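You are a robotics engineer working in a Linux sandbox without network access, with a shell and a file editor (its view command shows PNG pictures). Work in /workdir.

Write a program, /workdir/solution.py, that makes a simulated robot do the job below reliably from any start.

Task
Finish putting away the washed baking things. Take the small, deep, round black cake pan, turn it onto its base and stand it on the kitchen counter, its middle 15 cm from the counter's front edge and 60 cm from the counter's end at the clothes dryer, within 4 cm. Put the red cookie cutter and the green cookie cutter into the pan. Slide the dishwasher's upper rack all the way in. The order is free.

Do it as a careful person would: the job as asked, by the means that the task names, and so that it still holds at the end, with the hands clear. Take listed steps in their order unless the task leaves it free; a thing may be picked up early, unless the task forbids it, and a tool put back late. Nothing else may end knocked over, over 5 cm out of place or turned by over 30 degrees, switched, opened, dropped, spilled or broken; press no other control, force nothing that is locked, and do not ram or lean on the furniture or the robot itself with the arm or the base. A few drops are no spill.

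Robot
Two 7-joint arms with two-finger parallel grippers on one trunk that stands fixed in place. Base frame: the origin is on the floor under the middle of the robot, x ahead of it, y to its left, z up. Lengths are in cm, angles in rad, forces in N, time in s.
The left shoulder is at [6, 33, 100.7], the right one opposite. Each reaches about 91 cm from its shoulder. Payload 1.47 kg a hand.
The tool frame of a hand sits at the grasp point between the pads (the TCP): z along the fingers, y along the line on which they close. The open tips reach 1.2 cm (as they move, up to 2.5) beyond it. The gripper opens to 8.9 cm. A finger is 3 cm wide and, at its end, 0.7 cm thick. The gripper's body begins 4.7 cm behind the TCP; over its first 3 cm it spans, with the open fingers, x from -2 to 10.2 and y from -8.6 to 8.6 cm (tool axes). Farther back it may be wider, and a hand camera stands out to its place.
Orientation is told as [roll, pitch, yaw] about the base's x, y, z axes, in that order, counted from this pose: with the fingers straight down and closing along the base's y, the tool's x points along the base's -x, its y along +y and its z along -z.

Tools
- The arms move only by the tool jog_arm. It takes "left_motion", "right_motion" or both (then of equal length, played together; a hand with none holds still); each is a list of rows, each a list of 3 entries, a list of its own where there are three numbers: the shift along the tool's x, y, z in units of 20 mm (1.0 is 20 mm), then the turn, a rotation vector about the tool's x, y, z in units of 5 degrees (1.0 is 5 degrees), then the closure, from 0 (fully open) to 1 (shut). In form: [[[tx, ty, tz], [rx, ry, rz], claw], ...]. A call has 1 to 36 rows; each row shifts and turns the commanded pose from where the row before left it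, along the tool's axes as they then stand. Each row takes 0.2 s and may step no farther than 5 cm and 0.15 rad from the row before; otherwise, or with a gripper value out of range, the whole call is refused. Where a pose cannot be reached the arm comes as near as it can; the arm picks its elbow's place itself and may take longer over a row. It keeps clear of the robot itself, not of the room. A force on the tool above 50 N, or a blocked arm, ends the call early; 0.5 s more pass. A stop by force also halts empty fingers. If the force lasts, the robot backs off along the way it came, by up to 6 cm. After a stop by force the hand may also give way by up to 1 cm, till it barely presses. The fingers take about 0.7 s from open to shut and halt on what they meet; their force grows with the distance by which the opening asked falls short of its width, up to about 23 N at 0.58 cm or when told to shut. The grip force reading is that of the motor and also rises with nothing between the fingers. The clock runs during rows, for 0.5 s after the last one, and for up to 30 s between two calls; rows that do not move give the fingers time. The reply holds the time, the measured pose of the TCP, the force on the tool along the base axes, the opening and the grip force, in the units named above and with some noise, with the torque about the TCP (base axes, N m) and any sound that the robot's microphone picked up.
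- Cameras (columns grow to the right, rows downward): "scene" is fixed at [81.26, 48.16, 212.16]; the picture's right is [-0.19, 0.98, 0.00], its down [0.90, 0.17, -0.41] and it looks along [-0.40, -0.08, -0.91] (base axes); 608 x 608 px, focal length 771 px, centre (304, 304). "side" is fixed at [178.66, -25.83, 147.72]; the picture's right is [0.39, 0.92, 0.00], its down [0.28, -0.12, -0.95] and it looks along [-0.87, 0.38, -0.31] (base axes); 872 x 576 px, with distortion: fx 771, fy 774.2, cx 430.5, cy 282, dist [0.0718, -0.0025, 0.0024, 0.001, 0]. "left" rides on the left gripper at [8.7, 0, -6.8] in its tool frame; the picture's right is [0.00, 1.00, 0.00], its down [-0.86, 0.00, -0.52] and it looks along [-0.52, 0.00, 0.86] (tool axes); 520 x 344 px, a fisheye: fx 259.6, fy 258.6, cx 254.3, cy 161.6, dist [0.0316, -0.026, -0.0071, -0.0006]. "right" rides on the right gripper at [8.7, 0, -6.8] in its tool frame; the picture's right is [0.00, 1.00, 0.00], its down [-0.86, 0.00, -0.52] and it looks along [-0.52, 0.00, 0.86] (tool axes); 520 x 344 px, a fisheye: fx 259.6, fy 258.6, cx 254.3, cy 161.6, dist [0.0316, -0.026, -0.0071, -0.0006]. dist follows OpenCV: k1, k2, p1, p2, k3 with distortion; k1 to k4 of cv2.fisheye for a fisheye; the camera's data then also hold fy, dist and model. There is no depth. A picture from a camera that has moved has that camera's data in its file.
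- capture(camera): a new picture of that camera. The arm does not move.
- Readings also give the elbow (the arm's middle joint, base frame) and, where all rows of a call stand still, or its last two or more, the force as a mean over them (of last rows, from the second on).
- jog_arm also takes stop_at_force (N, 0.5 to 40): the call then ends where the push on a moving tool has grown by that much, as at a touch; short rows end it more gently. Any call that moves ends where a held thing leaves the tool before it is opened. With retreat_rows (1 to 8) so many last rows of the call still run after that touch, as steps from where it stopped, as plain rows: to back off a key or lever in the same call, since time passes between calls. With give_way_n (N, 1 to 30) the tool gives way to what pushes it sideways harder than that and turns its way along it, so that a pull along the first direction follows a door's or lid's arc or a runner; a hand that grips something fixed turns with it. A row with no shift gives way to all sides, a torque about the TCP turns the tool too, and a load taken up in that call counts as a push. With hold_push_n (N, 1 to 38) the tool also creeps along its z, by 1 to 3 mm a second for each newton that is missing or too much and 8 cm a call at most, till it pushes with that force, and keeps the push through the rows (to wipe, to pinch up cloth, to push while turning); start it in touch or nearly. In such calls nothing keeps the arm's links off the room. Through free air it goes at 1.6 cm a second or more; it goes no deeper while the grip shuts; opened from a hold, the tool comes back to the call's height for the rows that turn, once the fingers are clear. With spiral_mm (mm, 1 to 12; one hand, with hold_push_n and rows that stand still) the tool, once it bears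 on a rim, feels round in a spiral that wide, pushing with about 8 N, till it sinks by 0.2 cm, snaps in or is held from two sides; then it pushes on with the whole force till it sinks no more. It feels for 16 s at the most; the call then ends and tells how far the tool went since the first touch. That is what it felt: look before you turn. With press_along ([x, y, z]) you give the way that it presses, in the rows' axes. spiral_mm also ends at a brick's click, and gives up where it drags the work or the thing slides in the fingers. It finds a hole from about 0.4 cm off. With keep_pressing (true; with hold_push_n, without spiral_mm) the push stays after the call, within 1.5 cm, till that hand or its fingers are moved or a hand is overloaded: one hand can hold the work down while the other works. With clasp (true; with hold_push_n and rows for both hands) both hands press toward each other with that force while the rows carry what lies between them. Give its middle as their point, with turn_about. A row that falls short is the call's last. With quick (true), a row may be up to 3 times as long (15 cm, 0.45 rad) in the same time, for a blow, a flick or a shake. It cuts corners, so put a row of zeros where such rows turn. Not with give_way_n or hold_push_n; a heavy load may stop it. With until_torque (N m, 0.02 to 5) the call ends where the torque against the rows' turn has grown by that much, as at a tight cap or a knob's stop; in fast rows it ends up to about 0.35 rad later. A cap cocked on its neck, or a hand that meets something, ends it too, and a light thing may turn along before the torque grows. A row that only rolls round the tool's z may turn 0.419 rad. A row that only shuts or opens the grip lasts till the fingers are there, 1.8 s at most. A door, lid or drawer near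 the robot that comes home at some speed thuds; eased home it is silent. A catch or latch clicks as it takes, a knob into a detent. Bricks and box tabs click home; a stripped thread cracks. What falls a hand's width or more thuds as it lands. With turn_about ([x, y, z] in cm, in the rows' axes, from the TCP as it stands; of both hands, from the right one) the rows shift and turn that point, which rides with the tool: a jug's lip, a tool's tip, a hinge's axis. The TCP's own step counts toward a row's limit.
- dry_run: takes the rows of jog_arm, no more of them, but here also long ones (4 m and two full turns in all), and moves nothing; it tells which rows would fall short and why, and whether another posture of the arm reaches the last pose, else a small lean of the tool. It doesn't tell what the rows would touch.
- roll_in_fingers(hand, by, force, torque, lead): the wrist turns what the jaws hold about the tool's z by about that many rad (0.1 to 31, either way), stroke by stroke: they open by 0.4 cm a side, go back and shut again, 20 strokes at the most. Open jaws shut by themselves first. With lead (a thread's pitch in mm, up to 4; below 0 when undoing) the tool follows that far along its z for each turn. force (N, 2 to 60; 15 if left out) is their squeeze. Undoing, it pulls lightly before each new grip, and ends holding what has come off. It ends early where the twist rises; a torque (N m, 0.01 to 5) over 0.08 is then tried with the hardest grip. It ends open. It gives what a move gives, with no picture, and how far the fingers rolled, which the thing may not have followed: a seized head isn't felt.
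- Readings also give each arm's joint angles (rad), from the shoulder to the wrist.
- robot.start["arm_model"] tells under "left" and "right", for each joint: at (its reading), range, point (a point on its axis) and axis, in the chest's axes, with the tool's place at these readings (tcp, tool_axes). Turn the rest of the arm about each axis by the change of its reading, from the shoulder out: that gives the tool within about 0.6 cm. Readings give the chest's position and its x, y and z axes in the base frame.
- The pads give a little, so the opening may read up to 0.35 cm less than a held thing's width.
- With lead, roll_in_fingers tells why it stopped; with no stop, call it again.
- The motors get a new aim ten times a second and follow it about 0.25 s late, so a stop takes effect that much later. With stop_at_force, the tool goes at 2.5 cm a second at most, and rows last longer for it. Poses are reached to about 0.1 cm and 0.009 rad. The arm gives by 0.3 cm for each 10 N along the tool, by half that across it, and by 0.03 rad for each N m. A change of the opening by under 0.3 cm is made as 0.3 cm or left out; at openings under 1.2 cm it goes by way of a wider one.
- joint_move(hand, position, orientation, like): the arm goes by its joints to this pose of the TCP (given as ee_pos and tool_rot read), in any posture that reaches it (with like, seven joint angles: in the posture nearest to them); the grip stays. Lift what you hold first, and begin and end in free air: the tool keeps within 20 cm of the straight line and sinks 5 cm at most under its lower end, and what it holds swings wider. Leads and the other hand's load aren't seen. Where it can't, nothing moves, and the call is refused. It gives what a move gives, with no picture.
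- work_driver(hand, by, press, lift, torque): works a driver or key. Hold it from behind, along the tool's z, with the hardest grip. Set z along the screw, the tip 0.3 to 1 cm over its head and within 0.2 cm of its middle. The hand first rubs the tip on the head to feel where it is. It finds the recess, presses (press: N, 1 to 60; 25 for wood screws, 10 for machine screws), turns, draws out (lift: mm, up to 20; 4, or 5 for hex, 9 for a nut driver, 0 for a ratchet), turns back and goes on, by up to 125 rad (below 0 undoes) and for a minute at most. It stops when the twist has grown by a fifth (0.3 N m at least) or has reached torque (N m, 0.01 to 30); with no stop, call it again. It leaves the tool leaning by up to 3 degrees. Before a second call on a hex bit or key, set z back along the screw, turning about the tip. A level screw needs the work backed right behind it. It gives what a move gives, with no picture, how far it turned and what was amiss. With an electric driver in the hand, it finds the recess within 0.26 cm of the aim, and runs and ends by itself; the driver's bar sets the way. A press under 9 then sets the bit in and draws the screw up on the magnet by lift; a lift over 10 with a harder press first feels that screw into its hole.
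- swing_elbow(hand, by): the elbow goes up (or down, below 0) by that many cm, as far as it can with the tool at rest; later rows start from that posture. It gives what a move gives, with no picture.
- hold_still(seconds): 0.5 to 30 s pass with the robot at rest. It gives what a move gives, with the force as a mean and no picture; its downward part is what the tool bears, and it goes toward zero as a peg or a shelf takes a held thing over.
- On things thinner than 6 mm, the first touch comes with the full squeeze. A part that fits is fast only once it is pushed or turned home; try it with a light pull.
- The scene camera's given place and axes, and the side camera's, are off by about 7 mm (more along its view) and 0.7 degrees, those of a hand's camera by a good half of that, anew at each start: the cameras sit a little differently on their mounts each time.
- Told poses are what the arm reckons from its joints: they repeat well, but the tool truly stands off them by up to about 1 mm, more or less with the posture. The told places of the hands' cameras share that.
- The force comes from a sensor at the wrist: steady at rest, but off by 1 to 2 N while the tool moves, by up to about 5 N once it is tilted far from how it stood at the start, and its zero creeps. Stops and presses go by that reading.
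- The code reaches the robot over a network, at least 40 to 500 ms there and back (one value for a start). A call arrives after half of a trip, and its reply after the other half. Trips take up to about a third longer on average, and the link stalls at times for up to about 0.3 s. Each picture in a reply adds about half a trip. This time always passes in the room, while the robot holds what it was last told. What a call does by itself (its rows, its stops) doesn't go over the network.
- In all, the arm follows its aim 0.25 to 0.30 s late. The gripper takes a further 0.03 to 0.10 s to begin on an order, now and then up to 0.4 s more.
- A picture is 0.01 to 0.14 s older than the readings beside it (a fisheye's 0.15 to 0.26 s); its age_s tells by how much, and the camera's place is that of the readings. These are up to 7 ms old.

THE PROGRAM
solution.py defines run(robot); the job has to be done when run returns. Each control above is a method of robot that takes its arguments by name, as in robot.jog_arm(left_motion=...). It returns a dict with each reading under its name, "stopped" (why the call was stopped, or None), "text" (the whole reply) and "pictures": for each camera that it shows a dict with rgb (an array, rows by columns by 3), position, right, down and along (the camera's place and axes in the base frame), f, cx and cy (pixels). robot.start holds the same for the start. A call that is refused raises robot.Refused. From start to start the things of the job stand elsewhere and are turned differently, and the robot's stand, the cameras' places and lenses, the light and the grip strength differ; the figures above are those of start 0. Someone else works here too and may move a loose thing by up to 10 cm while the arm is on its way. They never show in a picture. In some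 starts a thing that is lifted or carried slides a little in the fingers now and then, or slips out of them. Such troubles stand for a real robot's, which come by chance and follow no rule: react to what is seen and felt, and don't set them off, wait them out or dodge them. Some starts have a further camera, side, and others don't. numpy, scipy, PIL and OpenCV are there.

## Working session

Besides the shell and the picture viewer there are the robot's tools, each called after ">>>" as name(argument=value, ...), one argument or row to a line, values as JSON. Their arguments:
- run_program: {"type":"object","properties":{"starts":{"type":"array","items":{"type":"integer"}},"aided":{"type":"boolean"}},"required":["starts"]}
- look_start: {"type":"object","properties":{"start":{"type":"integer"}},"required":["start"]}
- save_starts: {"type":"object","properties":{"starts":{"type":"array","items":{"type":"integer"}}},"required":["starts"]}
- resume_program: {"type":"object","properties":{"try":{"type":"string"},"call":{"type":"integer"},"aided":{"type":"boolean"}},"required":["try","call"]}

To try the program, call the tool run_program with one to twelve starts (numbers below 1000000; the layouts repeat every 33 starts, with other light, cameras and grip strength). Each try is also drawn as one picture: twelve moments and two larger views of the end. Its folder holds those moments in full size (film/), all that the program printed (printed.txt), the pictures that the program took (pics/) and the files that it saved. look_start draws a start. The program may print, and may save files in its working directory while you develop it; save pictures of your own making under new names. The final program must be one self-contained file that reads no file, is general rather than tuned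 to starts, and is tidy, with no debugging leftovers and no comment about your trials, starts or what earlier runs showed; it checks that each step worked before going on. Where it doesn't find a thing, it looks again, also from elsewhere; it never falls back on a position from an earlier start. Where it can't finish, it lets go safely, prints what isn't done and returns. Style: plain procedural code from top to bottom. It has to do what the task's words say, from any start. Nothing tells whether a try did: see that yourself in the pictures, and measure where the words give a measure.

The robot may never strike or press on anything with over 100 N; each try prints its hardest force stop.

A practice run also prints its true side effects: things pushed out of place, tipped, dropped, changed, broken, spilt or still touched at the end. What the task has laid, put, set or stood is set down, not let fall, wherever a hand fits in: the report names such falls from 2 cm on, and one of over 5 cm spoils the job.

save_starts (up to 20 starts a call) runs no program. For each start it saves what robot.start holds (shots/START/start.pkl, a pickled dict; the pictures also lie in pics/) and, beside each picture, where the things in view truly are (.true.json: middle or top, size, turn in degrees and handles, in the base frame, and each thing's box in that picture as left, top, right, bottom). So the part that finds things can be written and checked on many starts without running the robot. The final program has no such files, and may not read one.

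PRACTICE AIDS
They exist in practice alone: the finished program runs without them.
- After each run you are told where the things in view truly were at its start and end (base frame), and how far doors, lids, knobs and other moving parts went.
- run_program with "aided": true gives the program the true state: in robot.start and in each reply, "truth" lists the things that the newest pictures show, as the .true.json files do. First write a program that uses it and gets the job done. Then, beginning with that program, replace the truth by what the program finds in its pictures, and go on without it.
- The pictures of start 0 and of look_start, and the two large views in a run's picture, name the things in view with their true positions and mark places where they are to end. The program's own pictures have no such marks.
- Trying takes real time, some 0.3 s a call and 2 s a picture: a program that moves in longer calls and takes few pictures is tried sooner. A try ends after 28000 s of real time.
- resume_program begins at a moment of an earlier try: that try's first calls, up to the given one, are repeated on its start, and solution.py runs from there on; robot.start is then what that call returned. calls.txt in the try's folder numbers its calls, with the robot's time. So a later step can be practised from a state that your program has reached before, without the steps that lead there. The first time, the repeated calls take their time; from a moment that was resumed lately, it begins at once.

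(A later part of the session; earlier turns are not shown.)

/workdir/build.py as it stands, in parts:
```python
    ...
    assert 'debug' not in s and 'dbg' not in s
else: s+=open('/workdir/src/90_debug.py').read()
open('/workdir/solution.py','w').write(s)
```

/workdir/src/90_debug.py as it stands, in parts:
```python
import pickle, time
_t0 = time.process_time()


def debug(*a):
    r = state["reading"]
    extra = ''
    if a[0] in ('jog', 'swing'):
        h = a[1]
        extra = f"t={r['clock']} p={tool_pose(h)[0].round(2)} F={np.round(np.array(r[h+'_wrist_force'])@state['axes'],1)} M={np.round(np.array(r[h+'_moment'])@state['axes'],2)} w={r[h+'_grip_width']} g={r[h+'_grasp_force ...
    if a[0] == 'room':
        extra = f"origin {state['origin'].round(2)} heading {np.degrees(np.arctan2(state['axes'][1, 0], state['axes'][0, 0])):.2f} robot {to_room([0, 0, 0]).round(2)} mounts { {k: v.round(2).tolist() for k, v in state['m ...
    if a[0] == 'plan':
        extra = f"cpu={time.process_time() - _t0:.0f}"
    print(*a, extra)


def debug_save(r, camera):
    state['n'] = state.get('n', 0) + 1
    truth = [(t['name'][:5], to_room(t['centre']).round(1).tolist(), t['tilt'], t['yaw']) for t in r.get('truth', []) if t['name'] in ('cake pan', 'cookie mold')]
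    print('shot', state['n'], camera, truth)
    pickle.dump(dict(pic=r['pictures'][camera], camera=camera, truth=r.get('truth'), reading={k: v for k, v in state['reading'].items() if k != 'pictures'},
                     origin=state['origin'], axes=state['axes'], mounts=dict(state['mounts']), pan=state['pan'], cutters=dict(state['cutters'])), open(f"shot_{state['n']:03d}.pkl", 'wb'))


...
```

>>> run_program(
  starts=[0,2,10,12,19,29],
  aided=true,
)

```text
start 0: the program ran to its end; ended at 240 s after 116 calls; force stops 0; side effects: none; picture: runs/009_start0/film.png
truly, at the start (base frame, cm): cake pan middle [63.4, 41.0, 73.3], turned -90.0 degrees; left counter top [27.0, 67.0, 91.0], turned -90.0 degrees; cookie mold middle [30.0, 56.7, 91.6], turned 148.0 degrees; cookie mold middle [42.6, 63.0, 91.6], turned -46.0 degrees; upper dishwasher rack middle [55.6, 51.2, 67.5], slid to 36.0 (shut 0.0, open 38.0); cup size dial middle [52.8, 62.2, 113.2], turned to 60.0 degrees (shut 0.0, open 120.0); brewer lid middle [57.0, 68.5, 117.3], turned to -0.0 degrees (shut 0.0, open 80.0); brew button middle [61.0, 62.6, 113.2], slid to -0.0 (shut 0.0, open 0.3); pod coffee brewer middle [57.0, 77.5, 104.0], turned 0.0 degrees
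truly, at the end (base frame, cm): cake pan middle [18.3, 69.4, 93.1], turned -92.0 degrees; left counter top [27.0, 67.0, 91.0], turned -90.0 degrees; cookie mold middle [21.3, 67.5, 92.0], turned 149.0 degrees; cookie mold middle [15.1, 70.9, 92.0], turned 59.0 degrees; upper dishwasher rack middle [55.6, 87.2, 67.5], slid to -0.0 (shut 0.0, open 38.0); radio tuning knob middle [3.5, 82.8, 125.8], turned to 40.0 degrees (shut 0.0, open 240.0); cup size dial middle [52.8, 62.2, 113.2], turned to 60.0 degrees (shut 0.0, open 120.0); shaker lid middle [-7.5, 70.0, 109.9], turned -90.0 degrees; brewer lid middle [57.0, 68.5, 117.3], turned to -0.0 degrees (shut 0.0, open 80.0); shaker cup middle [-7.5, 70.0, 99.3], turned -90.0 degrees; bug lamp switch middle [30.3, 96.8, 118.2], turned to -0.0 degrees (shut 0.0, open 40.0); brew button middle [61.0, 62.6, 113.2], slid to -0.0 (shut 0.0, open 0.3); radio power button middle [-15.0, 83.4, 125.8], slid to -0.0 (shut 0.0, open 0.3); pod coffee brewer middle [57.0, 77.5, 104.0], turned 0.0 degrees
truly, parts that move: upper dishwasher rack slides from 0 (shut) to 380 (open) mm: 360 at the start, -0 to 360 on the way, -0 at the end; cup size dial turns from 0 (shut) to 120 (open) degrees: 60 at the start, 60 to 60 on the way, 60 at the end; brewer lid turns from 0 (shut) to 80 (open) degrees: -0 at the start, -0 to -0 on the way, -0 at the end; brew button slides from 0 (shut) to 3 (open) mm: -0 at the start, -0 to -0 on the way, -0 at the end; radio tuning knob turns from 0 (shut) to 240 (open) degrees: 40 at the start, 40 to 40 on the way, 40 at the end; bug lamp switch turns from 0 (shut) to 40 (open) degrees: -0 at the start, -0 to -0 on the way, -0 at the end; radio power button slides from 0 (shut) to 3 (open) mm: -0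 at the start, -0 to -0 on the way, -0 at the end; towel chest top drawer slides from 0 (shut) to 370 (open) mm: 0 at the start, 0 to 0 on the way, 0 at the end
15} t=209.4 p=[29.44 -9.68 76.43] F=[ -5.5 -15.7   0.5] M=[-0.04  0.08  0.5 ] w=0.0 g=17.7 stop= 
jog left 64 {'stop_at_force': 15} t=215.8 p=[29.48  4.34 76.47] F=[ -4.5 -16.   -0.2] M=[-0.05  0.08  0.49] w=0.0 g=18.3 stop= 
jog left 40 {'stop_at_force': 10} t=221.6 p=[29.48  6.71 76.35] F=[ 2.2 -2.7  0.5] M=[-0.    0.05  0.27] w=0.0 g=18.2 stop=stopped in row 26 (left hand): the force on the tool changed by as muc stopped in row 26 (left hand): the force on the tool changed by as much as was asked; the commanded pose now lies on the row's line, as far along as the tool got
rack [29.48  9.1  75.93] 
jog left 7 {} t=223.7 p=[ 29.63 -11.32  76.48] F=[ 2.2 -1.4 -0.1] M=[0.02 0.05 0.29] w=0.0 g=17.8 stop= 
plan a view of the counter left 0.58 3 [ -5.3  11.3 113.9] [ 0.25  0.15 -0.96] [0.83 0.48 0.29] None cpu=36
swing left [ 0.64  0.32 -0.43  2.22 -0.83  1.12 -0.3 ] [-0.03 -0.01  0.03  0.   -0.01  0.    0.01] t=226.1 p=[ 30.72 -14.51  84.51] F=[ 1.5 -0.9  0.3] M=[0.02 0.13 0.12] w=0.0 g=18.2 stop= 
swing left [ 0.44 -0.07 -0.49  2.22 -0.7   1.15 -0.38] [ 0.02  0.   -0.02 -0.    0.    0.01 -0.  ] t=228.2 p=[29.58 -7.02 95.49] F=[ 0.8 -0.7  0.2] M=[0.06 0.09 0.04] w=0.0 g=18.2 stop= 
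swing left [ 0.27 -0.45 -0.58  2.22 -0.56  1.17 -0.48] [-0.03  0.01  0.02  0.    0.01 -0.   -0.01] t=229.7 p=[ 24.14   0.61 105.11] F=[ 0.9 -0.4  0. ] M=[0.04 0.11 0.03] w=0.0 g=18.4 stop= 
swing left [-0.3  -0.95 -0.67  2.13 -0.45  1.53 -0.35] [-0.    0.01  0.   -0.    0.01 -0.   -0.01] t=232.1 p=[ -5.16  11.3  113.98] F=[ 0.6 -0.1  0.1] M=[0.01 0.07 0.01] w=0.0 g=17.5 stop= 
jog left 2 {} t=234.7 p=[ -5.28  11.27 113.97] F=[ 0.7 -0.1  0.2] M=[-0.    0.09  0.01] w=8.36 g=0.0 stop= 
shot 17 left [('cake ', [0.1, 14.9, 93.1], 0, -92.0), ('cooki', [3.2, 13.0, 92.0], 0, 149.0), ('cooki', [-3.1, 16.4, 92.0], 0, 59.0)]
pan on counter [ 0.24 14.63 93.1 ] 1.12 
cutter red 0.75 [ 3.4 12.8] 
cutter green 0.52 [-2.8 16.2] 
swing left [-0.59 -0.78 -0.42  1.98 -0.28  1.65  0.27] [-0.01  0.    0.01  0.    0.01 -0.   -0.  ] t=236.9 p=[ -5.31   8.   119.92] F=[ 0.5 -0.2  0.1] M=[0.01 0.07 0.  ] w=8.36 g=0.1 stop= 
swing left [-0.88 -0.61 -0.17  1.84 -0.12  1.77  0.9 ] [ 0.01 -0.   -0.01 -0.   -0.   -0.    0.  ] t=238.6 p=[ -1.77   5.48 122.68] F=[ 0.4 -0.4 -0.1] M=[0.05 0.05 0.01] w=8.36 g=0.1 stop= 
swing left [-1.17 -0.44  0.07  1.7   0.03  1.89  1.53] [ 0.03  0.   -0.02 -0.   -0.01 -0.    0.01] t=240.3 p=[  2.97   4.58 122.65] F=[ 0.2  0.  -0.2] M=[-0.01  0.02  0.  ] w=8.36 g=0.1 stop= 
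Done.

start 2: the program ran to its end; ended at 310 s after 163 calls; force stops 0; side effects: none; picture: runs/009_start2/film.png
truly, at the start (base frame, cm): cake pan middle [73.8, -15.8, 73.3], turned -135.0 degrees; left counter top [66.5, 28.3, 91.0], turned -135.0 degrees; cookie mold middle [69.2, 33.3, 91.6], turned 164.0 degrees; cookie mold middle [71.4, 16.4, 91.6], turned -45.0 degrees; upper dishwasher rack middle [75.5, -3.0, 67.5], slid to 36.0 (shut 0.0, open 38.0); shaker lid middle [44.2, 54.8, 109.9], turned -135.0 degrees; shaker cup middle [44.2, 54.8, 99.3], turned -135.0 degrees
truly, at the end (base frame, cm): cake pan middle [62.0, 36.6, 93.1], turned -160.0 degrees; left counter top [66.5, 28.3, 91.0], turned -135.0 degrees; cookie mold middle [59.1, 39.2, 92.0], turned -135.0 degrees; cookie mold middle [64.2, 33.9, 92.0], turned 31.0 degrees; upper dishwasher rack middle [101.0, 22.4, 67.5], slid to -0.0 (shut 0.0, open 38.0); shaker lid middle [44.2, 54.8, 109.9], turned -135.0 degrees; radio power button middle [48.4, 69.6, 125.8], slid to -0.0 (shut 0.0, open 0.3); drink mix tub middle [35.3, 63.6, 95.7], turned -90.0 degrees; shaker cup middle [44.2, 54.8, 99.3], turned -135.0 degrees; radio tuning knob middle [61.0, 56.1, 125.8], turned to 40.0 degrees (shut 0.0, open 240.0); soy sauce bottle middle [46.3, 81.0, 100.2], turned -85.0 degrees; air freshener can middle [42.4, 91.9, 103.0], turned -85.0 degrees
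truly, parts that move: upper dishwasher rack slides from 0 (shut) to 380 (open) mm: 360 at the start, -0 to 360 on the way, -0 at the end; radio tuning knob turns from 0 (shut) to 240 (open) degrees: 40 at the start, 40 to 40 on the way, 40 at the end; cup size dial turns from 0 (shut) to 120 (open) degrees: 60 at the start, 60 to 60 on the way, 60 at the end; brew button slides from 0 (shut) to 3 (open) mm: -0 at the start, -0 to -0 on the way, -0 at the end; brewer lid turns from 0 (shut) to 80 (open) degrees: -0 at the start, -0 to -0 on the way, -0 at the end; bug lamp switch turns from 0 (shut) to 40 (open) degrees: -0 at the start, -0 to -0 on the way, -0 at the end; towel chest top drawer slides from 0 (shut) to 370 (open) mm: 0 at the start, 0 to 0 on the way, 0 at the end; bug lamp tray slides from 0 (shut) to 60 (open) mm: 0 at the start, 0 to 0 on the way, 0 at the end
 w=0.0 g=21.9 stop= 
jog right 40 {'stop_at_force': 10} t=291.2 p=[37.68  5.94 76.57] F=[ 1.   1.8 -0.9] M=[ 0.13 -0.01  0.18] w=0.0 g=21.2 stop=stopped in row 16 (right hand): the force on the tool changed by as mu heard: thud | stopped in row 16 (right hand): the force on the tool changed by as much as was asked; the commanded pose now lies on the row's line, as far along as the tool got
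rack [37.68  8.33 76.15] 
jog right 6 {} t=293.2 p=[ 37.48 -11.39  76.39] F=[ 1.   1.8 -1.5] M=[ 0.22 -0.01  0.18] w=0.0 g=20.9 stop= 
swing right [ 0.18  0.57 -0.29  1.83  1.94  1.35  0.74] [-0.03 -0.01  0.04 -0.   -0.01 -0.01  0.  ] t=295.5 p=[ 44.1  -16.41  97.16] F=[ 1.4  2.3 -0.9] M=[0.16 0.04 0.33] w=0.0 g=20.6 stop= 
swing right [-0.17  0.23 -0.23  1.78  1.28  1.53  1.04] [ 0. -0. -0.  0. -0. -0. -0.] t=297.1 p=[ 47.53 -32.56 109.49] F=[ 0.9  1.9 -0.2] M=[-0.03  0.04  0.27] w=0.0 g=20.9 stop= 
swing right [-0.52 -0.11 -0.17  1.74  0.61  1.71  1.34] [ 0.  0. -0.  0.  0.  0. -0.] t=299.5 p=[ 47.87 -55.85 115.21] F=[0.4 1.  0.3] M=[-0.11  0.06  0.08] w=0.0 g=20.8 stop= 
swing right [-0.87 -0.45 -0.11  1.7  -0.05  1.89  1.63] [ 0.   -0.   -0.01  0.    0.   -0.    0.01] t=301.1 p=[ 38.82 -81.88 122.68] F=[-0.3 -0.   0.4] M=[ 0.01 -0.04  0.  ] w=0.0 g=20.3 stop= 
plan a view of the counter left 0.43 1 [  3.3   9.3 113.9] [-0.15  0.25 -0.96] [-0.48  0.83  0.29] None cpu=44
swing left [-0.2  -0.11 -0.18  1.49 -0.18  1.74  1.57] [-0.01  0.01  0.01 -0.01 -0.    0.01  0.  ] t=302.7 p=[-24.66  13.31 120.1 ] F=[-0.1  0.3  0.7] M=[-0.04 -0.02  0.01] w=8.4 g=0.1 stop= 
swing left [ 0.31  0.23 -0.16  1.29 -0.26  1.58  1.45] [-0.    0.    0.01 -0.   -0.   -0.    0.  ] t=304.2 p=[  3.51   9.25 113.92] F=[-0.8  0.2  0.7] M=[-0.06 -0.13 -0.02] w=8.4 g=0.1 stop= 
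jog left 2 {} t=306.1 p=[  3.33   9.29 113.97] F=[-0.8  0.8  0.7] M=[-0.16 -0.14 -0.01] w=8.4 g=0.1 stop= 
shot 20 left [('cake ', [0.2, 14.7, 93.1], 0, -160.0), ('cooki', [-3.7, 14.5, 92.0], 0, -135.0), ('cooki', [3.6, 14.3, 92.0], 0, 31.0)]
pan on counter [-8.000e-02  1.439e+01  9.310e+01] 1.31 
cutter red 0.78 [-4.  14.2] 
cutter green 0.81 [ 3.4 14. ] 
swing left [-0.19 -0.11 -0.19  1.49 -0.18  1.74  1.58] [ 0. -0.  0.  0. -0. -0.  0.] t=308.9 p=[-24.62  13.27 120.12] F=[-0.7  0.6  0.5] M=[-0.08 -0.11  0.01] w=8.4 g=0.2 stop= 
swing left [-0.69 -0.46 -0.22  1.7  -0.1   1.89  1.7 ] [-0.01 -0.    0.    0.    0.01 -0.    0.  ] t=310.3 p=[-44.5    1.45 122.63] F=[-1.   0.7  0.2] M=[-0.1  -0.13  0.  ] w=8.4 g=0.1 stop= 
Done.

start 10: the program ran to its end; ended at 217 s after 117 calls; force stops 0; side effects: none; picture: runs/009_start10/film.png
truly, at the start (base frame, cm): cake pan middle [70.3, -12.3, 73.3], turned -135.0 degrees; left counter top [62.9, 31.8, 91.0], turned -135.0 degrees; cookie mold middle [65.5, 28.8, 91.6], turned -153.0 degrees; cookie mold middle [75.1, 6.9, 91.6], turned 106.0 degrees; upper dishwasher rack middle [72.0, 0.5, 67.5], slid to 36.0 (shut 0.0, open 38.0); shaker lid middle [40.7, 58.3, 109.9], turned -135.0 degrees; shaker cup middle [40.7, 58.3, 99.3], turned -135.0 degrees; cup size dial middle [77.8, 10.2, 113.2], turned to 60.0 degrees (shut 0.0, open 120.0)
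truly, at the end (base frame, cm): cake pan middle [58.6, 40.5, 93.1], turned -138.0 degrees; left counter top [62.9, 31.8, 91.0], turned -135.0 degrees; cookie mold middle [56.1, 43.3, 92.0], turned -135.0 degrees; cookie mold middle [60.0, 38.4, 92.0], turned -152.0 degrees; upper dishwasher rack middle [97.4, 25.9, 67.5], slid to -0.0 (shut 0.0, open 38.0); shaker lid middle [40.7, 58.3, 109.9], turned -135.0 degrees; radio power button middle [44.8, 73.1, 125.8], slid to -0.0 (shut 0.0, open 0.3); drink mix tub middle [31.8, 67.2, 95.7], turned -90.0 degrees; shaker cup middle [40.7, 58.3, 99.3], turned -135.0 degrees; radio tuning knob middle [57.5, 59.6, 125.8], turned to 40.0 degrees (shut 0.0, open 240.0); soy sauce bottle middle [42.8, 84.5, 100.2], turned -85.0 degrees
truly, parts that move: upper dishwasher rack slides from 0 (shut) to 380 (open) mm: 360 at the start, -0 to 360 on the way, -0 at the end; cup size dial turns from 0 (shut) to 120 (open) degrees: 60 at the start, 60 to 60 on the way, 60 at the end; radio power button slides from 0 (shut) to 3 (open) mm: -0 at the start, -0 to -0 on the way, -0 at the end; brew button slides from 0 (shut) to 3 (open) mm: -0 at the start, -0 to -0 on the way, -0 at the end; brewer lid turns from 0 (shut) to 80 (open) degrees: -0 at the start, -0 to -0 on the way, -0 at the end; bug lamp switch turns from 0 (shut) to 40 (open) degrees: -0 at the start, -0 to -0 on the way, -0 at the end; bug lamp tray slides from 0 (shut) to 60 (open) mm: 0 at the start, 0 to 0 on the way, 0 at the end; towel chest top drawer slides from 0 (shut) to 370 (open) mm: 0 at the start, 0 to 0 on the way, 0 at the end
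og right 40 {'stop_at_force': 10} t=200.3 p=[37.6   5.9  76.52] F=[ 0.1  0.4 -0.2] M=[0.03 0.01 0.  ] w=0.0 g=22.8 stop=stopped in row 16 (right hand): the force on the tool changed by as mu stopped in row 16 (right hand): the force on the tool changed by as much as was asked; the commanded pose now lies on the row's line, as far along as the tool got
rack [37.6   8.29 76.1 ] 
jog right 6 {} t=202.1 p=[ 37.56 -11.41  76.57] F=[-0.1  0.2 -0.3] M=[ 0.07  0.01 -0.01] w=0.0 g=23.6 stop= 
swing right [0.03 0.49 0.01 1.87 1.87 1.24 0.55] [-0.    0.   -0.   -0.   -0.01 -0.    0.01] t=204.3 p=[ 43.56 -14.55  98.46] F=[ 0.2  0.5 -0.2] M=[0.04 0.03 0.06] w=0.0 g=22.9 stop= 
swing right [-0.11  0.16 -0.13  1.81  1.18  1.46  0.97] [ 0.03  0.   -0.03  0.    0.01  0.   -0.  ] t=205.9 p=[ 46.25 -29.02 109.76] F=[-0.3  0.3 -0.5] M=[0.04 0.03 0.  ] w=0.0 g=22.7 stop= 
swing right [-0.25 -0.17 -0.26  1.75  0.49  1.69  1.39] [ 0.03 -0.01 -0.03  0.   -0.   -0.01  0.  ] t=208.3 p=[ 49.19 -52.33 115.74] F=[-0.   0.3 -0.3] M=[-0.01  0.01  0.02] w=0.0 g=22.5 stop= 
swing right [-0.39 -0.5  -0.39  1.69 -0.2   1.91  1.82] [-0.04  0.    0.02  0.01  0.01 -0.01 -0.02] t=209.9 p=[ 43.8  -81.86 122.66] F=[-0.4  0.2 -0.5] M=[-0.05 -0.05  0.  ] w=0.0 g=23.1 stop= 
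plan a view of the counter left 0.37 1 [  5.4  12.1 113.9] [-0.25  0.15 -0.96] [-0.83  0.48  0.29] None cpu=29
swing left [-0.06 -0.05 -0.34  1.37 -0.18  1.85  1.81] [-0.01 -0.    0.01  0.    0.   -0.   -0.  ] t=211.2 p=[-20.49  13.24 121.38] F=[ 0.1  0.4 -0.6] M=[-0.06  0.04  0.02] w=8.36 g=0.1 stop= 
swing left [ 0.31  0.4  -0.3   1.05 -0.17  1.79  1.82] [-0.   -0.    0.01  0.01 -0.   -0.    0.01] t=212.7 p=[  5.51  11.97 113.84] F=[-0.2  0.2 -0.2] M=[-0.04 -0.02  0.  ] w=8.36 g=0.0 stop= 
jog left 2 {} t=213.7 p=[  5.39  12.05 113.98] F=[-0.1  0.1 -0.1] M=[-0.02 -0.01  0.  ] w=8.36 g=0.0 stop= 
shot 17 left [('cake ', [0.0, 15.1, 93.1], 0, -138.0), ('cooki', [-3.7, 15.3, 92.0], 0, -135.0), ('cooki', [2.5, 14.6, 92.0], 0, -152.0)]
pan on counter [-6.000e-02  1.475e+01  9.310e+01] 1.23 
cutter red 0.75 [-3.6 15. ] 
cutter green 0.62 [ 2.6 14.4] 
swing left [-0.04 -0.05 -0.34  1.37 -0.19  1.85  1.82] [ 0.13 -0.   -0.13 -0.   -0.    0.    0.  ] t=215.6 p=[-20.42  13.09 121.58] F=[ 0.4  0.5 -0.5] M=[-0.07  0.06  0.02] w=8.36 g=0.1 stop= 
swing left [-0.39 -0.5  -0.39  1.69 -0.2   1.91  1.82] [-0.03  0.    0.02  0.    0.01 -0.   -0.01] t=217.1 p=[-39.61   1.55 122.72] F=[0.1 0.5 0. ] M=[-0.07  0.01  0.01] w=8.36 g=0.1 stop= 
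Done.

start 12: the program ran to its end; ended at 290 s after 157 calls; force stops 0; side effects: none; picture: runs/009_start12/film.png
truly, at the start (base frame, cm): cake pan middle [73.8, -22.9, 73.3], turned -135.0 degrees; left counter top [66.5, 21.2, 91.0], turned -135.0 degrees; cookie mold middle [82.3, 20.5, 91.6], turned 67.0 degrees; cookie mold middle [67.5, 23.4, 91.6], turned -4.0 degrees; upper dishwasher rack middle [75.5, -10.1, 67.5], slid to 36.0 (shut 0.0, open 38.0); shaker lid middle [44.2, 47.7, 109.9], turned -135.0 degrees; shaker cup middle [44.2, 47.7, 99.3], turned -135.0 degrees; radio tuning knob middle [61.0, 49.0, 125.8], turned to 40.0 degrees (shut 0.0, open 240.0)
truly, at the end (base frame, cm): cake pan middle [62.8, 29.0, 93.1], turned -174.0 degrees; left counter top [66.5, 21.2, 91.0], turned -135.0 degrees; cookie mold middle [66.1, 29.8, 92.0], turned 106.0 degrees; cookie mold middle [59.0, 28.0, 92.0], turned 14.0 degrees; upper dishwasher rack middle [101.0, 15.4, 67.5], slid to -0.0 (shut 0.0, open 38.0); radio power button middle [48.4, 62.5, 125.8], slid to -0.0 (shut 0.0, open 0.3); shaker lid middle [44.2, 47.7, 109.9], turned -135.0 degrees; drink mix tub middle [35.3, 56.6, 95.7], turned -90.0 degrees; shaker cup middle [44.2, 47.7, 99.3], turned -135.0 degrees; soy sauce bottle middle [46.3, 73.9, 100.2], turned -85.0 degrees; air freshener can middle [42.4, 84.9, 103.0], turned -85.0 degrees; radio tuning knob middle [61.0, 49.0, 125.8], turned to 40.0 degrees (shut 0.0, open 240.0); lint trap lid middle [12.7, 88.4, 93.4], turned to -0.0 degrees (shut 0.0, open 100.0)
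truly, parts that move: upper dishwasher rack slides from 0 (shut) to 380 (open) mm: 360 at the start, -0 to 360 on the way, -0 at the end; radio tuning knob turns from 0 (shut) to 240 (open) degrees: 40 at the start, 40 to 40 on the way, 40 at the end; radio power button slides from 0 (shut) to 3 (open) mm: -0 at the start, -0 to -0 on the way, -0 at the end; lint trap lid turns from 0 (shut) to 100 (open) degrees: -0 at the start, -0 to -0 on the way, -0 at the end; cup size dial turns from 0 (shut) to 120 (open) degrees: 60 at the start, 60 to 60 on the way, 60 at the end; brew button slides from 0 (shut) to 3 (open) mm: -0 at the start, -0 to -0 on the way, -0 at the end; brewer lid turns from 0 (shut) to 80 (open) degrees: -0 at the start, -0 to -0 on the way, -0 at the end; bug lamp switch turns from 0 (shut) to 40 (open) degrees: -0 at the start, -0 to -0 on the way, -0 at the end
_at_force': 10} t=270.4 p=[37.58  6.24 76.41] F=[ 0.  -0.8  0.5] M=[ 0.    0.   -0.02] w=0.0 g=22.7 stop=stopped in row 17 (right hand): the force on the tool changed by as mu heard: thud | stopped in row 17 (right hand): the force on the tool changed by as much as was asked; the commanded pose now lies on the row's line, as far along as the tool got
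rack [37.58  8.63 75.99] 
jog right 6 {} t=273.0 p=[ 37.59 -11.19  76.41] F=[ 0.4 -1.  -0.4] M=[0.1  0.01 0.05] w=0.0 g=22.8 stop= 
swing right [-0.09  0.51 -0.04  1.82  1.64  1.27  0.67] [-0.02 -0.    0.03  0.   -0.01 -0.01  0.  ] t=275.0 p=[ 39.08 -14.76  96.48] F=[ 0.  -0.7 -0.1] M=[ 0.08  0.01 -0.06] w=0.0 g=22.1 stop= 
swing right [-0.14  0.16 -0.18  1.77  1.01  1.49  1.07] [-0.02 -0.    0.03  0.   -0.   -0.01  0.01] t=276.5 p=[ 38.81 -28.37 107.93] F=[ 0.2 -0.5 -0.5] M=[ 0.11  0.06 -0.01] w=0.0 g=22.9 stop= 
swing right [-0.19 -0.19 -0.32  1.73  0.38  1.71  1.48] [-0.08  0.    0.06 -0.    0.01  0.   -0.01] t=278.0 p=[ 39.1  -49.93 115.77] F=[-0.1 -0.5 -0.6] M=[ 0.09  0.02 -0.03] w=0.0 g=22.4 stop= 
swing right [-0.24 -0.53 -0.46  1.69 -0.25  1.93  1.88] [-0.05  0.01  0.02  0.    0.02 -0.01 -0.02] t=279.5 p=[ 33.35 -76.52 122.74] F=[ 0.4 -0.4 -0.9] M=[ 0.08  0.08 -0.02] w=0.0 g=22.5 stop= 
plan a view of the counter left 0.54 1 [  3.2   9.3 113.9] [-0.15  0.25 -0.96] [-0.48  0.83  0.29] None cpu=41
swing left [ 0.43 -0.23 -0.41  1.39 -0.39  1.89  1.91] [-0.04  0.01  0.03 -0.01  0.01  0.   -0.01] t=281.1 p=[-24.36  11.46 127.24] F=[ 0.1 -0.1  0.1] M=[ 0.03  0.01 -0.01] w=8.36 g=0.3 stop= 
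swing left [ 0.44  0.34 -0.17  1.14 -0.24  1.67  1.56] [ 0.04 -0.   -0.06  0.01  0.02 -0.   -0.01] t=283.4 p=[  3.17   9.32 113.95] F=[ 0.5 -0.1  0.3] M=[-0.    0.06  0.02] w=8.36 g=0.0 stop= 
jog left 2 {} t=285.2 p=[  3.16   9.32 113.94] F=[0.1 0.1 0.2] M=[-0.01 -0.    0.01] w=8.36 g=0.1 stop= 
shot 20 left [('cake ', [0.2, 15.0, 93.1], 0, -174.0), ('cooki', [1.9, 17.9, 92.0], 0, 106.0), ('cooki', [-1.8, 11.6, 92.0], 0, 14.0)]
pan on counter [3.00e-02 1.47e+01 9.31e+01] 1.25 
cutter red 0.81 [ 1.8 17.8] 
cutter green 0.67 [-1.8 11.4] 
swing left [ 0.51 -0.25 -0.45  1.39 -0.4   1.91  1.94] [-0.03  0.    0.03  0.    0.   -0.   -0.  ] t=288.0 p=[-24.57  10.48 127.81] F=[-0.2 -0.1  0.3] M=[ 0.01 -0.04  0.  ] w=8.36 g=0.0 stop= 
swing left [ 0.53 -0.85 -0.66  1.64 -0.58  2.15  2.33] [-0.1   0.05  0.01  0.01  0.05 -0.05 -0.06] t=290.2 p=[-50.5    6.29 122.77] F=[-0.2 -0.2  0.2] M=[ 0.04 -0.04  0.  ] w=8.36 g=0.0 stop= 
Done.

start 19: the program ran to its end; ended at 226 s after 116 calls; force stops 0; side effects: none; picture: runs/009_start19/film.png
truly, at the start (base frame, cm): cake pan middle [70.3, -5.2, 73.3], turned -135.0 degrees; left counter top [62.9, 38.9, 91.0], turned -135.0 degrees; cookie mold middle [60.0, 29.4, 91.6], turned 137.0 degrees; cookie mold middle [73.6, 38.0, 91.6], turned -126.0 degrees; upper dishwasher rack middle [72.0, 7.6, 67.5], slid to 36.0 (shut 0.0, open 38.0)
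truly, at the end (base frame, cm): cake pan middle [58.4, 46.8, 93.1], turned -132.0 degrees; left counter top [62.9, 38.9, 91.0], turned -135.0 degrees; cookie mold middle [59.0, 49.2, 92.0], turned 75.0 degrees; cookie mold middle [57.2, 42.9, 92.0], turned -107.0 degrees; upper dishwasher rack middle [97.4, 33.0, 67.5], slid to -0.0 (shut 0.0, open 38.0); shaker lid middle [40.6, 65.4, 109.9], turned -135.0 degrees; shaker cup middle [40.6, 65.4, 99.3], turned -135.0 degrees; radio power button middle [44.8, 80.2, 125.8], slid to -0.0 (shut 0.0, open 0.3); drink mix tub middle [31.8, 74.3, 95.7], turned -90.0 degrees; radio tuning knob middle [57.5, 66.7, 125.8], turned to 40.0 degrees (shut 0.0, open 240.0)
truly, parts that move: upper dishwasher rack slides from 0 (shut) to 380 (open) mm: 360 at the start, -0 to 360 on the way, -0 at the end; radio tuning knob turns from 0 (shut) to 240 (open) degrees: 40 at the start, 40 to 40 on the way, 40 at the end; radio power button slides from 0 (shut) to 3 (open) mm: -0 at the start, -0 to -0 on the way, -0 at the end; cup size dial turns from 0 (shut) to 120 (open) degrees: 60 at the start, 60 to 60 on the way, 60 at the end; brewer lid turns from 0 (shut) to 80 (open) degrees: -0 at the start, -0 to -0 on the way, -0 at the end; brew button slides from 0 (shut) to 3 (open) mm: -0 at the start, -0 to -0 on the way, -0 at the end; bug lamp switch turns from 0 (shut) to 40 (open) degrees: -0 at the start, -0 to -0 on the way, -0 at the end; bug lamp tray slides from 0 (shut) to 60 (open) mm: 0 at the start, 0 to 0 on the way, 0 at the end
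g=21.9 stop= 
jog left 39 {'stop_at_force': 10} t=208.7 p=[21.45  6.35 76.43] F=[-0.8 -0.8  0.2] M=[ 0.01 -0.04 -0.07] w=0.0 g=22.8 stop=stopped in row 20 (left hand): the force on the tool changed by as muc stopped in row 20 (left hand): the force on the tool changed by as much as was asked; the commanded pose now lies on the row's line, as far along as the tool got
rack [21.45  8.74 76.01] 
jog left 6 {} t=210.6 p=[ 21.59 -11.41  76.56] F=[-0.4 -0.2  0.2] M=[-0.01 -0.04 -0.06] w=0.0 g=23.0 stop= 
plan a view of the counter left 0.56 3 [ -5.5  11.6 113.9] [ 0.25  0.15 -0.96] [0.83 0.48 0.29] None cpu=38
swing left [ 0.86  0.41 -0.15  2.   -0.9   1.09 -0.29] [-0.02  0.    0.02 -0.   -0.01  0.01  0.  ] t=212.7 p=[ 20.89 -13.37  85.26] F=[-0.4 -0.3  0.1] M=[ 0.01 -0.06 -0.05] w=0.0 g=22.8 stop= 
swing left [ 0.83 -0.03 -0.45  1.82 -0.34  1.16 -0.32] [-0.06  0.    0.07 -0.01  0.    0.01 -0.  ] t=215.0 p=[ 18.29  -5.23 108.48] F=[ 0.   0.  -0.2] M=[ 0.01 -0.01  0.01] w=0.0 g=22.9 stop= 
swing left [ 0.88 -0.38 -1.06  1.78 -0.21  1.28 -0.42] [ 0.02 -0.02 -0.01  0.   -0.02  0.    0.01] t=216.6 p=[ -5.43  11.59 113.86] F=[ 0.   0.  -0.5] M=[ 0.01 -0.02 -0.01] w=0.0 g=22.5 stop= 
jog left 2 {} t=219.0 p=[ -5.48  11.59 113.94] F=[ 0.1 -0.1 -0.6] M=[ 0.02 -0.02  0.01] w=8.4 g=0.0 stop= 
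shot 17 left [('cake ', [0.3, 14.7, 93.1], 0, -132.0), ('cooki', [-0.9, 16.8, 92.0], 0, 75.0), ('cooki', [2.3, 11.1, 92.0], 0, -107.0)]
pan on counter [ 0.26 14.62 93.1 ] 0.9 
cutter red 0.78 [-0.8 16.8] 
cutter green 0.56 [ 2.4 11. ] 
swing left [ 0.86 -0.36 -0.95  1.82 -0.21  1.26 -0.01] [-0.05  0.03  0.03 -0.    0.03 -0.   -0.02] t=220.9 p=[ -1.75   8.96 113.86] F=[ 0.1  0.1 -0.4] M=[-0.01  0.01  0.  ] w=8.4 g=0.1 stop= 
swing left [ 0.83 -0.33 -0.85  1.86 -0.19  1.24  0.4 ] [-0.08  0.03  0.06 -0.    0.03 -0.01 -0.02] t=222.2 p=[  1.77   6.13 113.35] F=[ 0.   0.  -0.6] M=[ 0.01 -0.02  0.01] w=8.4 g=0.0 stop= 
swing left [ 0.39 -0.56 -0.69  1.82 -0.14  1.43  0.98] [-0.04  0.01  0.01  0.    0.03 -0.   -0.02] t=223.6 p=[-14.79   6.6  121.18] F=[-0.5  0.1 -0.4] M=[ 0.01 -0.08 -0.01] w=8.4 g=0.0 stop= 
swing left [ 0.05 -0.54 -0.57  1.75 -0.18  1.68  1.42] [-0.02  0.01  0.01 -0.    0.01 -0.   -0.01] t=224.9 p=[-25.73   3.12 121.7 ] F=[-0.   0.3 -0.7] M=[-0.02 -0.01  0.  ] w=8.4 g=0.0 stop= 
swing left [-0.24 -0.53 -0.46  1.69 -0.25  1.93  1.88] [-0.03  0.01  0.01 -0.    0.01 -0.   -0.01] t=226.3 p=[-34.63  -3.39 122.71] F=[ 0.1  0.2 -0.8] M=[-0.04  0.01 -0.01] w=8.4 g=0.2 stop= 
Done.

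start 29: the program ran to its end; ended at 216 s after 109 calls; force stops 0; side effects: none; picture: runs/009_start29/film.png
truly, at the start (base frame, cm): cake pan middle [41.0, -63.4, 73.3], turned 180.0 degrees; left counter top [67.0, -27.0, 91.0], turned 180.0 degrees; cookie mold middle [78.7, -35.6, 91.6], turned -101.0 degrees; cookie mold middle [57.9, -51.6, 91.6], turned 174.0 degrees; upper dishwasher rack middle [51.2, -55.6, 67.5], slid to 36.0 (shut 0.0, open 38.0); shaker lid middle [70.0, 7.5, 109.9], turned 180.0 degrees
truly, at the end (base frame, cm): cake pan middle [69.7, -18.6, 93.1], turned 178.0 degrees; left counter top [67.0, -27.0, 91.0], turned 180.0 degrees; cookie mold middle [66.2, -18.6, 92.0], turned -90.0 degrees; cookie mold middle [72.9, -17.6, 92.0], turned -154.0 degrees; upper dishwasher rack middle [87.2, -55.6, 67.5], slid to -0.0 (shut 0.0, open 38.0); brew button middle [62.6, -61.0, 113.2], slid to -0.0 (shut 0.0, open 0.3); cup size dial middle [62.2, -52.8, 113.2], turned to 60.0 degrees (shut 0.0, open 120.0)
truly, parts that move: upper dishwasher rack slides from 0 (shut) to 380 (open) mm: 360 at the start, -0 to 360 on the way, -0 at the end; radio power button slides from 0 (shut) to 3 (open) mm: -0 at the start, -0 to -0 on the way, -0 at the end; radio tuning knob turns from 0 (shut) to 240 (open) degrees: 40 at the start, 40 to 40 on the way, 40 at the end; brew button slides from 0 (shut) to 3 (open) mm: -0 at the start, -0 to -0 on the way, -0 at the end; cup size dial turns from 0 (shut) to 120 (open) degrees: 60 at the start, 60 to 60 on the way, 60 at the end; brewer lid turns from 0 (shut) to 80 (open) degrees: -0 at the start, -0 to -0 on the way, -0 at the end; bug lamp switch turns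 from 0 (shut) to 40 (open) degrees: -0 at the start, -0 to -0 on the way, -0 at the end; bug lamp tray slides from 0 (shut) to 60 (open) mm: 0 at the start, 0 to 0 on the way, 0 at the end
n row 24 (right hand): the force on the tool changed by as much as was asked; the commanded pose now lies on the row's line, as far along as the tool got
rack [37.59  8.73 76.15] 
jog right 6 {} t=195.2 p=[ 37.61 -11.42  76.49] F=[-0.3 -1.3  0.2] M=[ 0.08 -0.06 -0.05] w=0.0 g=22.4 stop= 
plan a view of the counter right 0.82 3 [  3.4   9.5 113.9] [-0.15  0.25 -0.96] [-0.48  0.83  0.29] None cpu=28
swing right [-0.68  0.32 -0.39  2.15  1.9   1.21 -0.18] [-0.04 -0.    0.04  0.    0.   -0.01 -0.01] t=198.4 p=[54.61 -4.11 95.43] F=[ 0.1 -1.3  0.1] M=[ 0.1  -0.06  0.  ] w=0.0 g=22.8 stop= 
swing right [-0.56  0.07 -0.59  1.68  1.62  0.91 -0.38] [-0.13 -0.01  0.14 -0.   -0.01 -0.01  0.  ] t=200.0 p=[ 65.55  -8.27 128.05] F=[ 0.  -1.3  0.1] M=[ 0.06 -0.06  0.03] w=0.0 g=22.8 stop= 
swing right [-0.51  0.03 -0.55  1.55  1.18  0.91 -0.53] [-0.12 -0.    0.13  0.   -0.01 -0.   -0.  ] t=201.4 p=[ 61.44  -5.98 131.4 ] F=[-0.2 -1.2 -0.5] M=[ 0.17 -0.07  0.  ] w=0.0 g=22.8 stop= 
swing right [-0.33  0.   -0.65  1.41  0.75  0.9  -0.69] [-0.26  0.    0.26 -0.   -0.    0.    0.  ] t=203.6 p=[ 59.31  -6.12 135.8 ] F=[ 0.4 -1.7 -0.1] M=[ 0.17 -0.03  0.11] w=0.0 g=22.6 stop= 
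swing right [-0.2   0.1  -0.22  1.4   0.44  1.09 -0.54] [-0.08 -0.    0.09 -0.   -0.02 -0.    0.01] t=204.9 p=[ 31.5   10.56 124.04] F=[ 0.1 -1.   0.4] M=[ 0.11 -0.02 -0.02] w=0.0 g=22.8 stop= 
swing right [ 0.19  0.19 -0.04  1.4   0.12  1.27 -0.39] [-0.02  0.    0.02 -0.   -0.01  0.    0.01] t=206.3 p=[  3.3    9.46 113.96] F=[-0.7 -0.3  0.1] M=[ 0.06 -0.09 -0.04] w=0.0 g=22.8 stop= 
jog right 2 {} t=208.0 p=[  3.44   9.44 113.94] F=[-0.1 -0.4  0. ] M=[ 0.08 -0.03 -0.02] w=8.4 g=0.1 stop= 
shot 17 right [('cake ', [0.3, 15.0, 93.1], 0, 178.0), ('cooki', [0.3, 11.5, 92.0], 0, -90.0), ('cooki', [-0.7, 18.2, 92.0], 0, -154.0)]
pan on counter [ 0.19 15.04 93.1 ] 1.32 
cutter red 0.7 [ 0.2 11.6] 
cutter green 0.7 [-0.6 18.4] 
swing right [-0.32 -0.02  0.04  1.5   0.1   1.48  0.24] [ 0.28  0.01 -0.28 -0.01 -0.    0.01  0.  ] t=211.0 p=[2.6290e+01 1.0000e-01 1.1832e+02] F=[ 0.  -0.5  0.1] M=[ 0.07  0.   -0.01] w=8.4 g=0.1 stop= 
swing right [-0.81 -0.24  0.1   1.6   0.09  1.68  0.86] [ 0.03  0.   -0.02  0.   -0.01 -0.    0.  ] t=213.6 p=[ 39.08 -16.6  121.26] F=[ 0.  -0.6  0.1] M=[0.09 0.   0.  ] w=8.4 g=0.1 stop= 
swing right [-1.3  -0.45  0.15  1.7   0.07  1.89  1.48] [ 0.04  0.   -0.02  0.   -0.01 -0.    0.01] t=216.0 p=[ 40.92 -33.49 122.64] F=[-0.5 -0.1  0.2] M=[ 0.02 -0.07  0.02] w=8.4 g=0.0 stop= 
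Done.
```

```bash
cd /workdir && python3 - <<'EOF'
s=open('src/90_debug.py').read()
s=s.replace("_t0 = time.process_time()\n","_t0 = time.process_time()\n_print = print\n\n\ndef log(*a):\n    with open('log.txt', 'a') as f:\n        _print(*a, file=f)\n\n\ndef print(*a):\n    _print(*a)\n    log(*a)\n")
s=s.replace("    print(*a, extra)","    log(*a, extra)").replace("    print('shot'","    log('shot'")
s=s.replace("[:70]} \"","[:110]} \"").replace("'truth')))[:200]","'truth', 'stopped')))[:200]")
open('src/90_debug.py','w').write(s)
EOF
for i in 0 2 10 12 19 29; do echo == $i; grep -e '^room' -e '^Trouble' -e '^grip' -e 'heard' -e '^rack' -e 'set down' -e '^pan ' -e '^end' runs/009_start$i/printed.txt | cut -c1-150 | sed 's/origin.*heading/h/; s/mounts.*//' | tr '\n' ';' ; echo; done
```

```text
== 0
room h 0.00 robot [  0.  -55.5   0. ] ;end -46.75 [-0.03 -0.02 -0.    0.02  0.16  0.41  0.49  0.47  0.32  0.07  0.01  0.03;room h 0.00 robot [-18.  -55.5   0. ] ;end -64.75 [-0.05 -0.04 -0.03  0.02  0.22  0.49  0.57  0.51  0.31  0.05 -0.03  0.02;room h -0.60 robot [-17.43 -54.69   0.  ] ;pan in rack [ 44.17 -11.02  73.28] [-0.99 -0.05  0.13] 0.92 ;pan in rack [ 45.21 -13.1   72.99] [-1.   -0.01  0.06] 1.01 ;pan close [ 45.97 -13.15  73.29] [-0.995  0.003  0.097] 1.08 ;set down [ 0.04  0.03 -0.12] ;pan on counter [ 0.27 14.76 93.1 ] 1.36 ;grip red [195, np.float64(150.0)] 4.79 ;set down [0.06 0.09 0.12] ;pan on counter [ 0.2  14.51 93.1 ] 1.26 ;grip green [45] 4.79 ;set down [ 0.06 -0.02  0.47] ;pan on counter [ 0.23 14.5  93.1 ] 1.07 ;rack [29.48  9.1  75.93] ;pan on counter [ 0.24 14.63 93.1 ] 1.12 ;
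== 2
room h -44.25 robot [ -0. -54.   0.] ;end -46.5 [0.07 0.08 0.06 0.05 0.05 0.17 0.26 0.24 0.2  0.07 0.   0.03 0.06 0.04] ;room h -44.25 robot [-18.25 -54.     0.  ] ;end -64.75 [-0.02 -0.03 -0.04 -0.03  0.03  0.18  0.26  0.27  0.2   0.1   0.04  0.05;room h -45.05 robot [-17.73 -55.05   0.  ] ;pan in rack [ 46.42 -13.42  73.28] [-1.   -0.01  0.05] 1.05 ;pan in rack [ 46.12 -14.03  73.08] [-1.   -0.01  0.06] 1.07 ;grip red [0, np.float64(-45.0)] 4.79 ;set down [-0.06 -0.06 -0.08] ;pan close [ 45.72 -13.94  73.36] [-0.994 -0.025  0.105] 1.18 ;set down [0.11 0.05 0.07] ;pan on counter [-6.000e-02  1.435e+01  9.310e+01] 1.48 ;grip red [225, np.float64(180.0)] 4.85 ;set down [0.05 0.01 0.07] ;pan on counter [8.000e-02 1.479e+01 9.310e+01] 1.27 ;grip green [75] 4.85 ;set down [0.02 0.04 0.11] ;pan on counter [8.000e-02 1.478e+01 9.310e+01] 1.05 ;jog right 40 {'stop_at_force': 10} t=291.2 p=[37.68  5.94 76.57] F=[ 1.   1.8 -0.9] M=[ 0.13 -0.01  0.18] w=0.0 g=21.2 stop=stopped in row 16 (right h;rack [37.68  8.33 76.15] ;pan on counter [-8.000e-02  1.439e+01  9.310e+01] 1.31 ;
== 10
room h -45.00 robot [ -0. -54.   0.] ;end -52.5 [-0.03 -0.02 -0.01 -0.02 -0.02  0.02  0.14  0.28  0.33  0.29  0.19  0.07;room h -45.00 robot [-12.75 -54.     0.  ] ;end -65.25 [-0.02 -0.    0.01 -0.02 -0.06 -0.02  0.12  0.25  0.31  0.3   0.18  0.08;room h -45.00 robot [-12.75 -55.     0.  ] ;pan in rack [ 45.34 -14.77  73.21] [-1.    0.01  0.08] 0.99 ;pan in rack [ 46.12 -13.8   73.  ] [-1.    0.02  0.08] 1.06 ;pan close [ 45.75 -13.63  73.41] [-0.998  0.008  0.068] 0.82 ;set down [-0.12 -0.02  0.52] ;pan on counter [-0.12 15.24 93.1 ] 1.36 ;grip red [165] 4.8 ;set down [0.02 0.04 0.13] ;pan on counter [-8.000e-02  1.525e+01  9.310e+01] 1.2 ;grip green [75] 5.08 ;set down [ 0.01 -0.04  0.16] ;pan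 on counter [-0.13 15.25 93.1 ] 1.07 ;rack [37.6   8.29 76.1 ] ;pan on counter [-6.000e-02  1.475e+01  9.310e+01] 1.23 ;
== 12
room h -45.75 robot [ -0. -49.   0.] ;end -41.75 [ 0.01  0.02  0.05  0.16  0.31  0.33  0.32  0.21  0.05  0.02  0.02  0.01;room h -45.75 robot [-22.75 -49.     0.  ] ;end -64.5 [-0.01 -0.05 -0.03  0.11  0.26  0.33  0.34  0.21  0.06  0.04  0.04  0.04;room h -45.35 robot [-23.35 -50.04   0.  ] ;pan in rack [ 43.8  -15.07  73.28] [-1.    0.02  0.06] 0.8 ;pan in rack [ 45.   -13.45  73.12] [-1.   -0.    0.07] 0.94 ;grip green [0, np.float64(-45.0)] 4.83 ;set down [ 0.04  0.04 -0.28] ;pan close [ 45.26 -13.39  73.17] [-0.987  0.041  0.157] 1.23 ;set down [0.01 0.   0.12] ;pan on counter [7.000e-02 1.473e+01 9.310e+01] 1.3 ;grip green [285, np.float64(240.0)] 4.79 ;set down [-0.04  0.04  0.19] ;pan on counter [-1.000e-02  1.485e+01  9.310e+01] 1.46 ;grip red [240, np.float64(195.0)] 4.9 ;set down [ 0.1  -0.06  0.05] ;pan on counter [3.000e-02 1.486e+01 9.310e+01] 1.17 ;jog right 38 {'stop_at_force': 10} t=270.4 p=[37.58  6.24 76.41] F=[ 0.  -0.8  0.5] M=[ 0.    0.   -0.02] w=0.0 g=22.7 stop=stopped in row 17 (right h;rack [37.58  8.63 75.99] ;pan on counter [3.00e-02 1.47e+01 9.31e+01] 1.25 ;
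== 19
room h -45.00 robot [  0.  -58.5   0. ] ;end -57.75 [-0.29 -0.28 -0.2  -0.12 -0.02  0.07  0.11  0.29  0.58  0.68  0.66  0.43;room h -45.00 robot [ -7.75 -58.5    0.  ] ;end -65.5 [-0.24 -0.25 -0.2  -0.1   0.01  0.09  0.13  0.3   0.53  0.62  0.6   0.38;room h -45.40 robot [ -7.33 -59.75   0.  ] ;pan in rack [ 42.98 -14.77  73.2 ] [-1.   -0.03  0.07] 0.91 ;pan in rack [ 45.73 -12.9   73.06] [-1.    0.01  0.07] 1.01 ;pan close [ 46.04 -13.73  72.91] [-0.995 -0.007  0.099] 0.89 ;set down [ 0.02  0.15 -0.07] ;pan on counter [-0.   14.88 93.1 ] 1.14 ;grip green [300] 5.01 ;set down [ 0.06 -0.01 -0.02] ;pan on counter [ 0.21 14.66 93.1 ] 1.05 ;grip red [300, np.float64(345.0)] 4.83 ;set down [-0.01  0.01  0.06] ;pan on counter [5.000e-02 1.481e+01 9.310e+01] 0.67 ;rack [21.45  8.74 76.01] ;pan on counter [ 0.26 14.62 93.1 ] 0.9 ;
== 29
room h -90.00 robot [  0.  -54.5   0. ] ;end -47.0 [-0.02 -0.   -0.03 -0.04 -0.06  0.02  0.16  0.19  0.2   0.13  0.02  0.01;room h -90.00 robot [-18.25 -54.5    0.  ] ;end -65.25 [-0.02 -0.01 -0.04 -0.08 -0.11 -0.02  0.12  0.17  0.21  0.13  0.02  0.02;room h -90.20 robot [-18.06 -54.76   0.  ] ;pan in rack [ 43.7  -13.05  73.23] [-1.    0.    0.04] 1.02 ;pan in rack [ 45.14 -13.52  73.08] [-1.    0.    0.07] 0.98 ;pan close [ 45.57 -13.5   73.19] [-0.992  0.032  0.121] 1.09 ;set down [ 0.07  0.01 -0.01] ;pan on counter [ 0.24 14.99 93.1 ] 1.53 ;grip red [255] 4.8 ;set down [0.03 0.02 0.15] ;pan on counter [ 0.22 15.   93.1 ] 1.41 ;grip green [90] 5.0 ;set down [ 0.07 -0.02  0.14] ;pan on counter [ 0.22 14.97 93.1 ] 1.18 ;rack [37.59  8.73 76.15] ;pan on counter [ 0.19 15.04 93.1 ] 1.32 ;
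```

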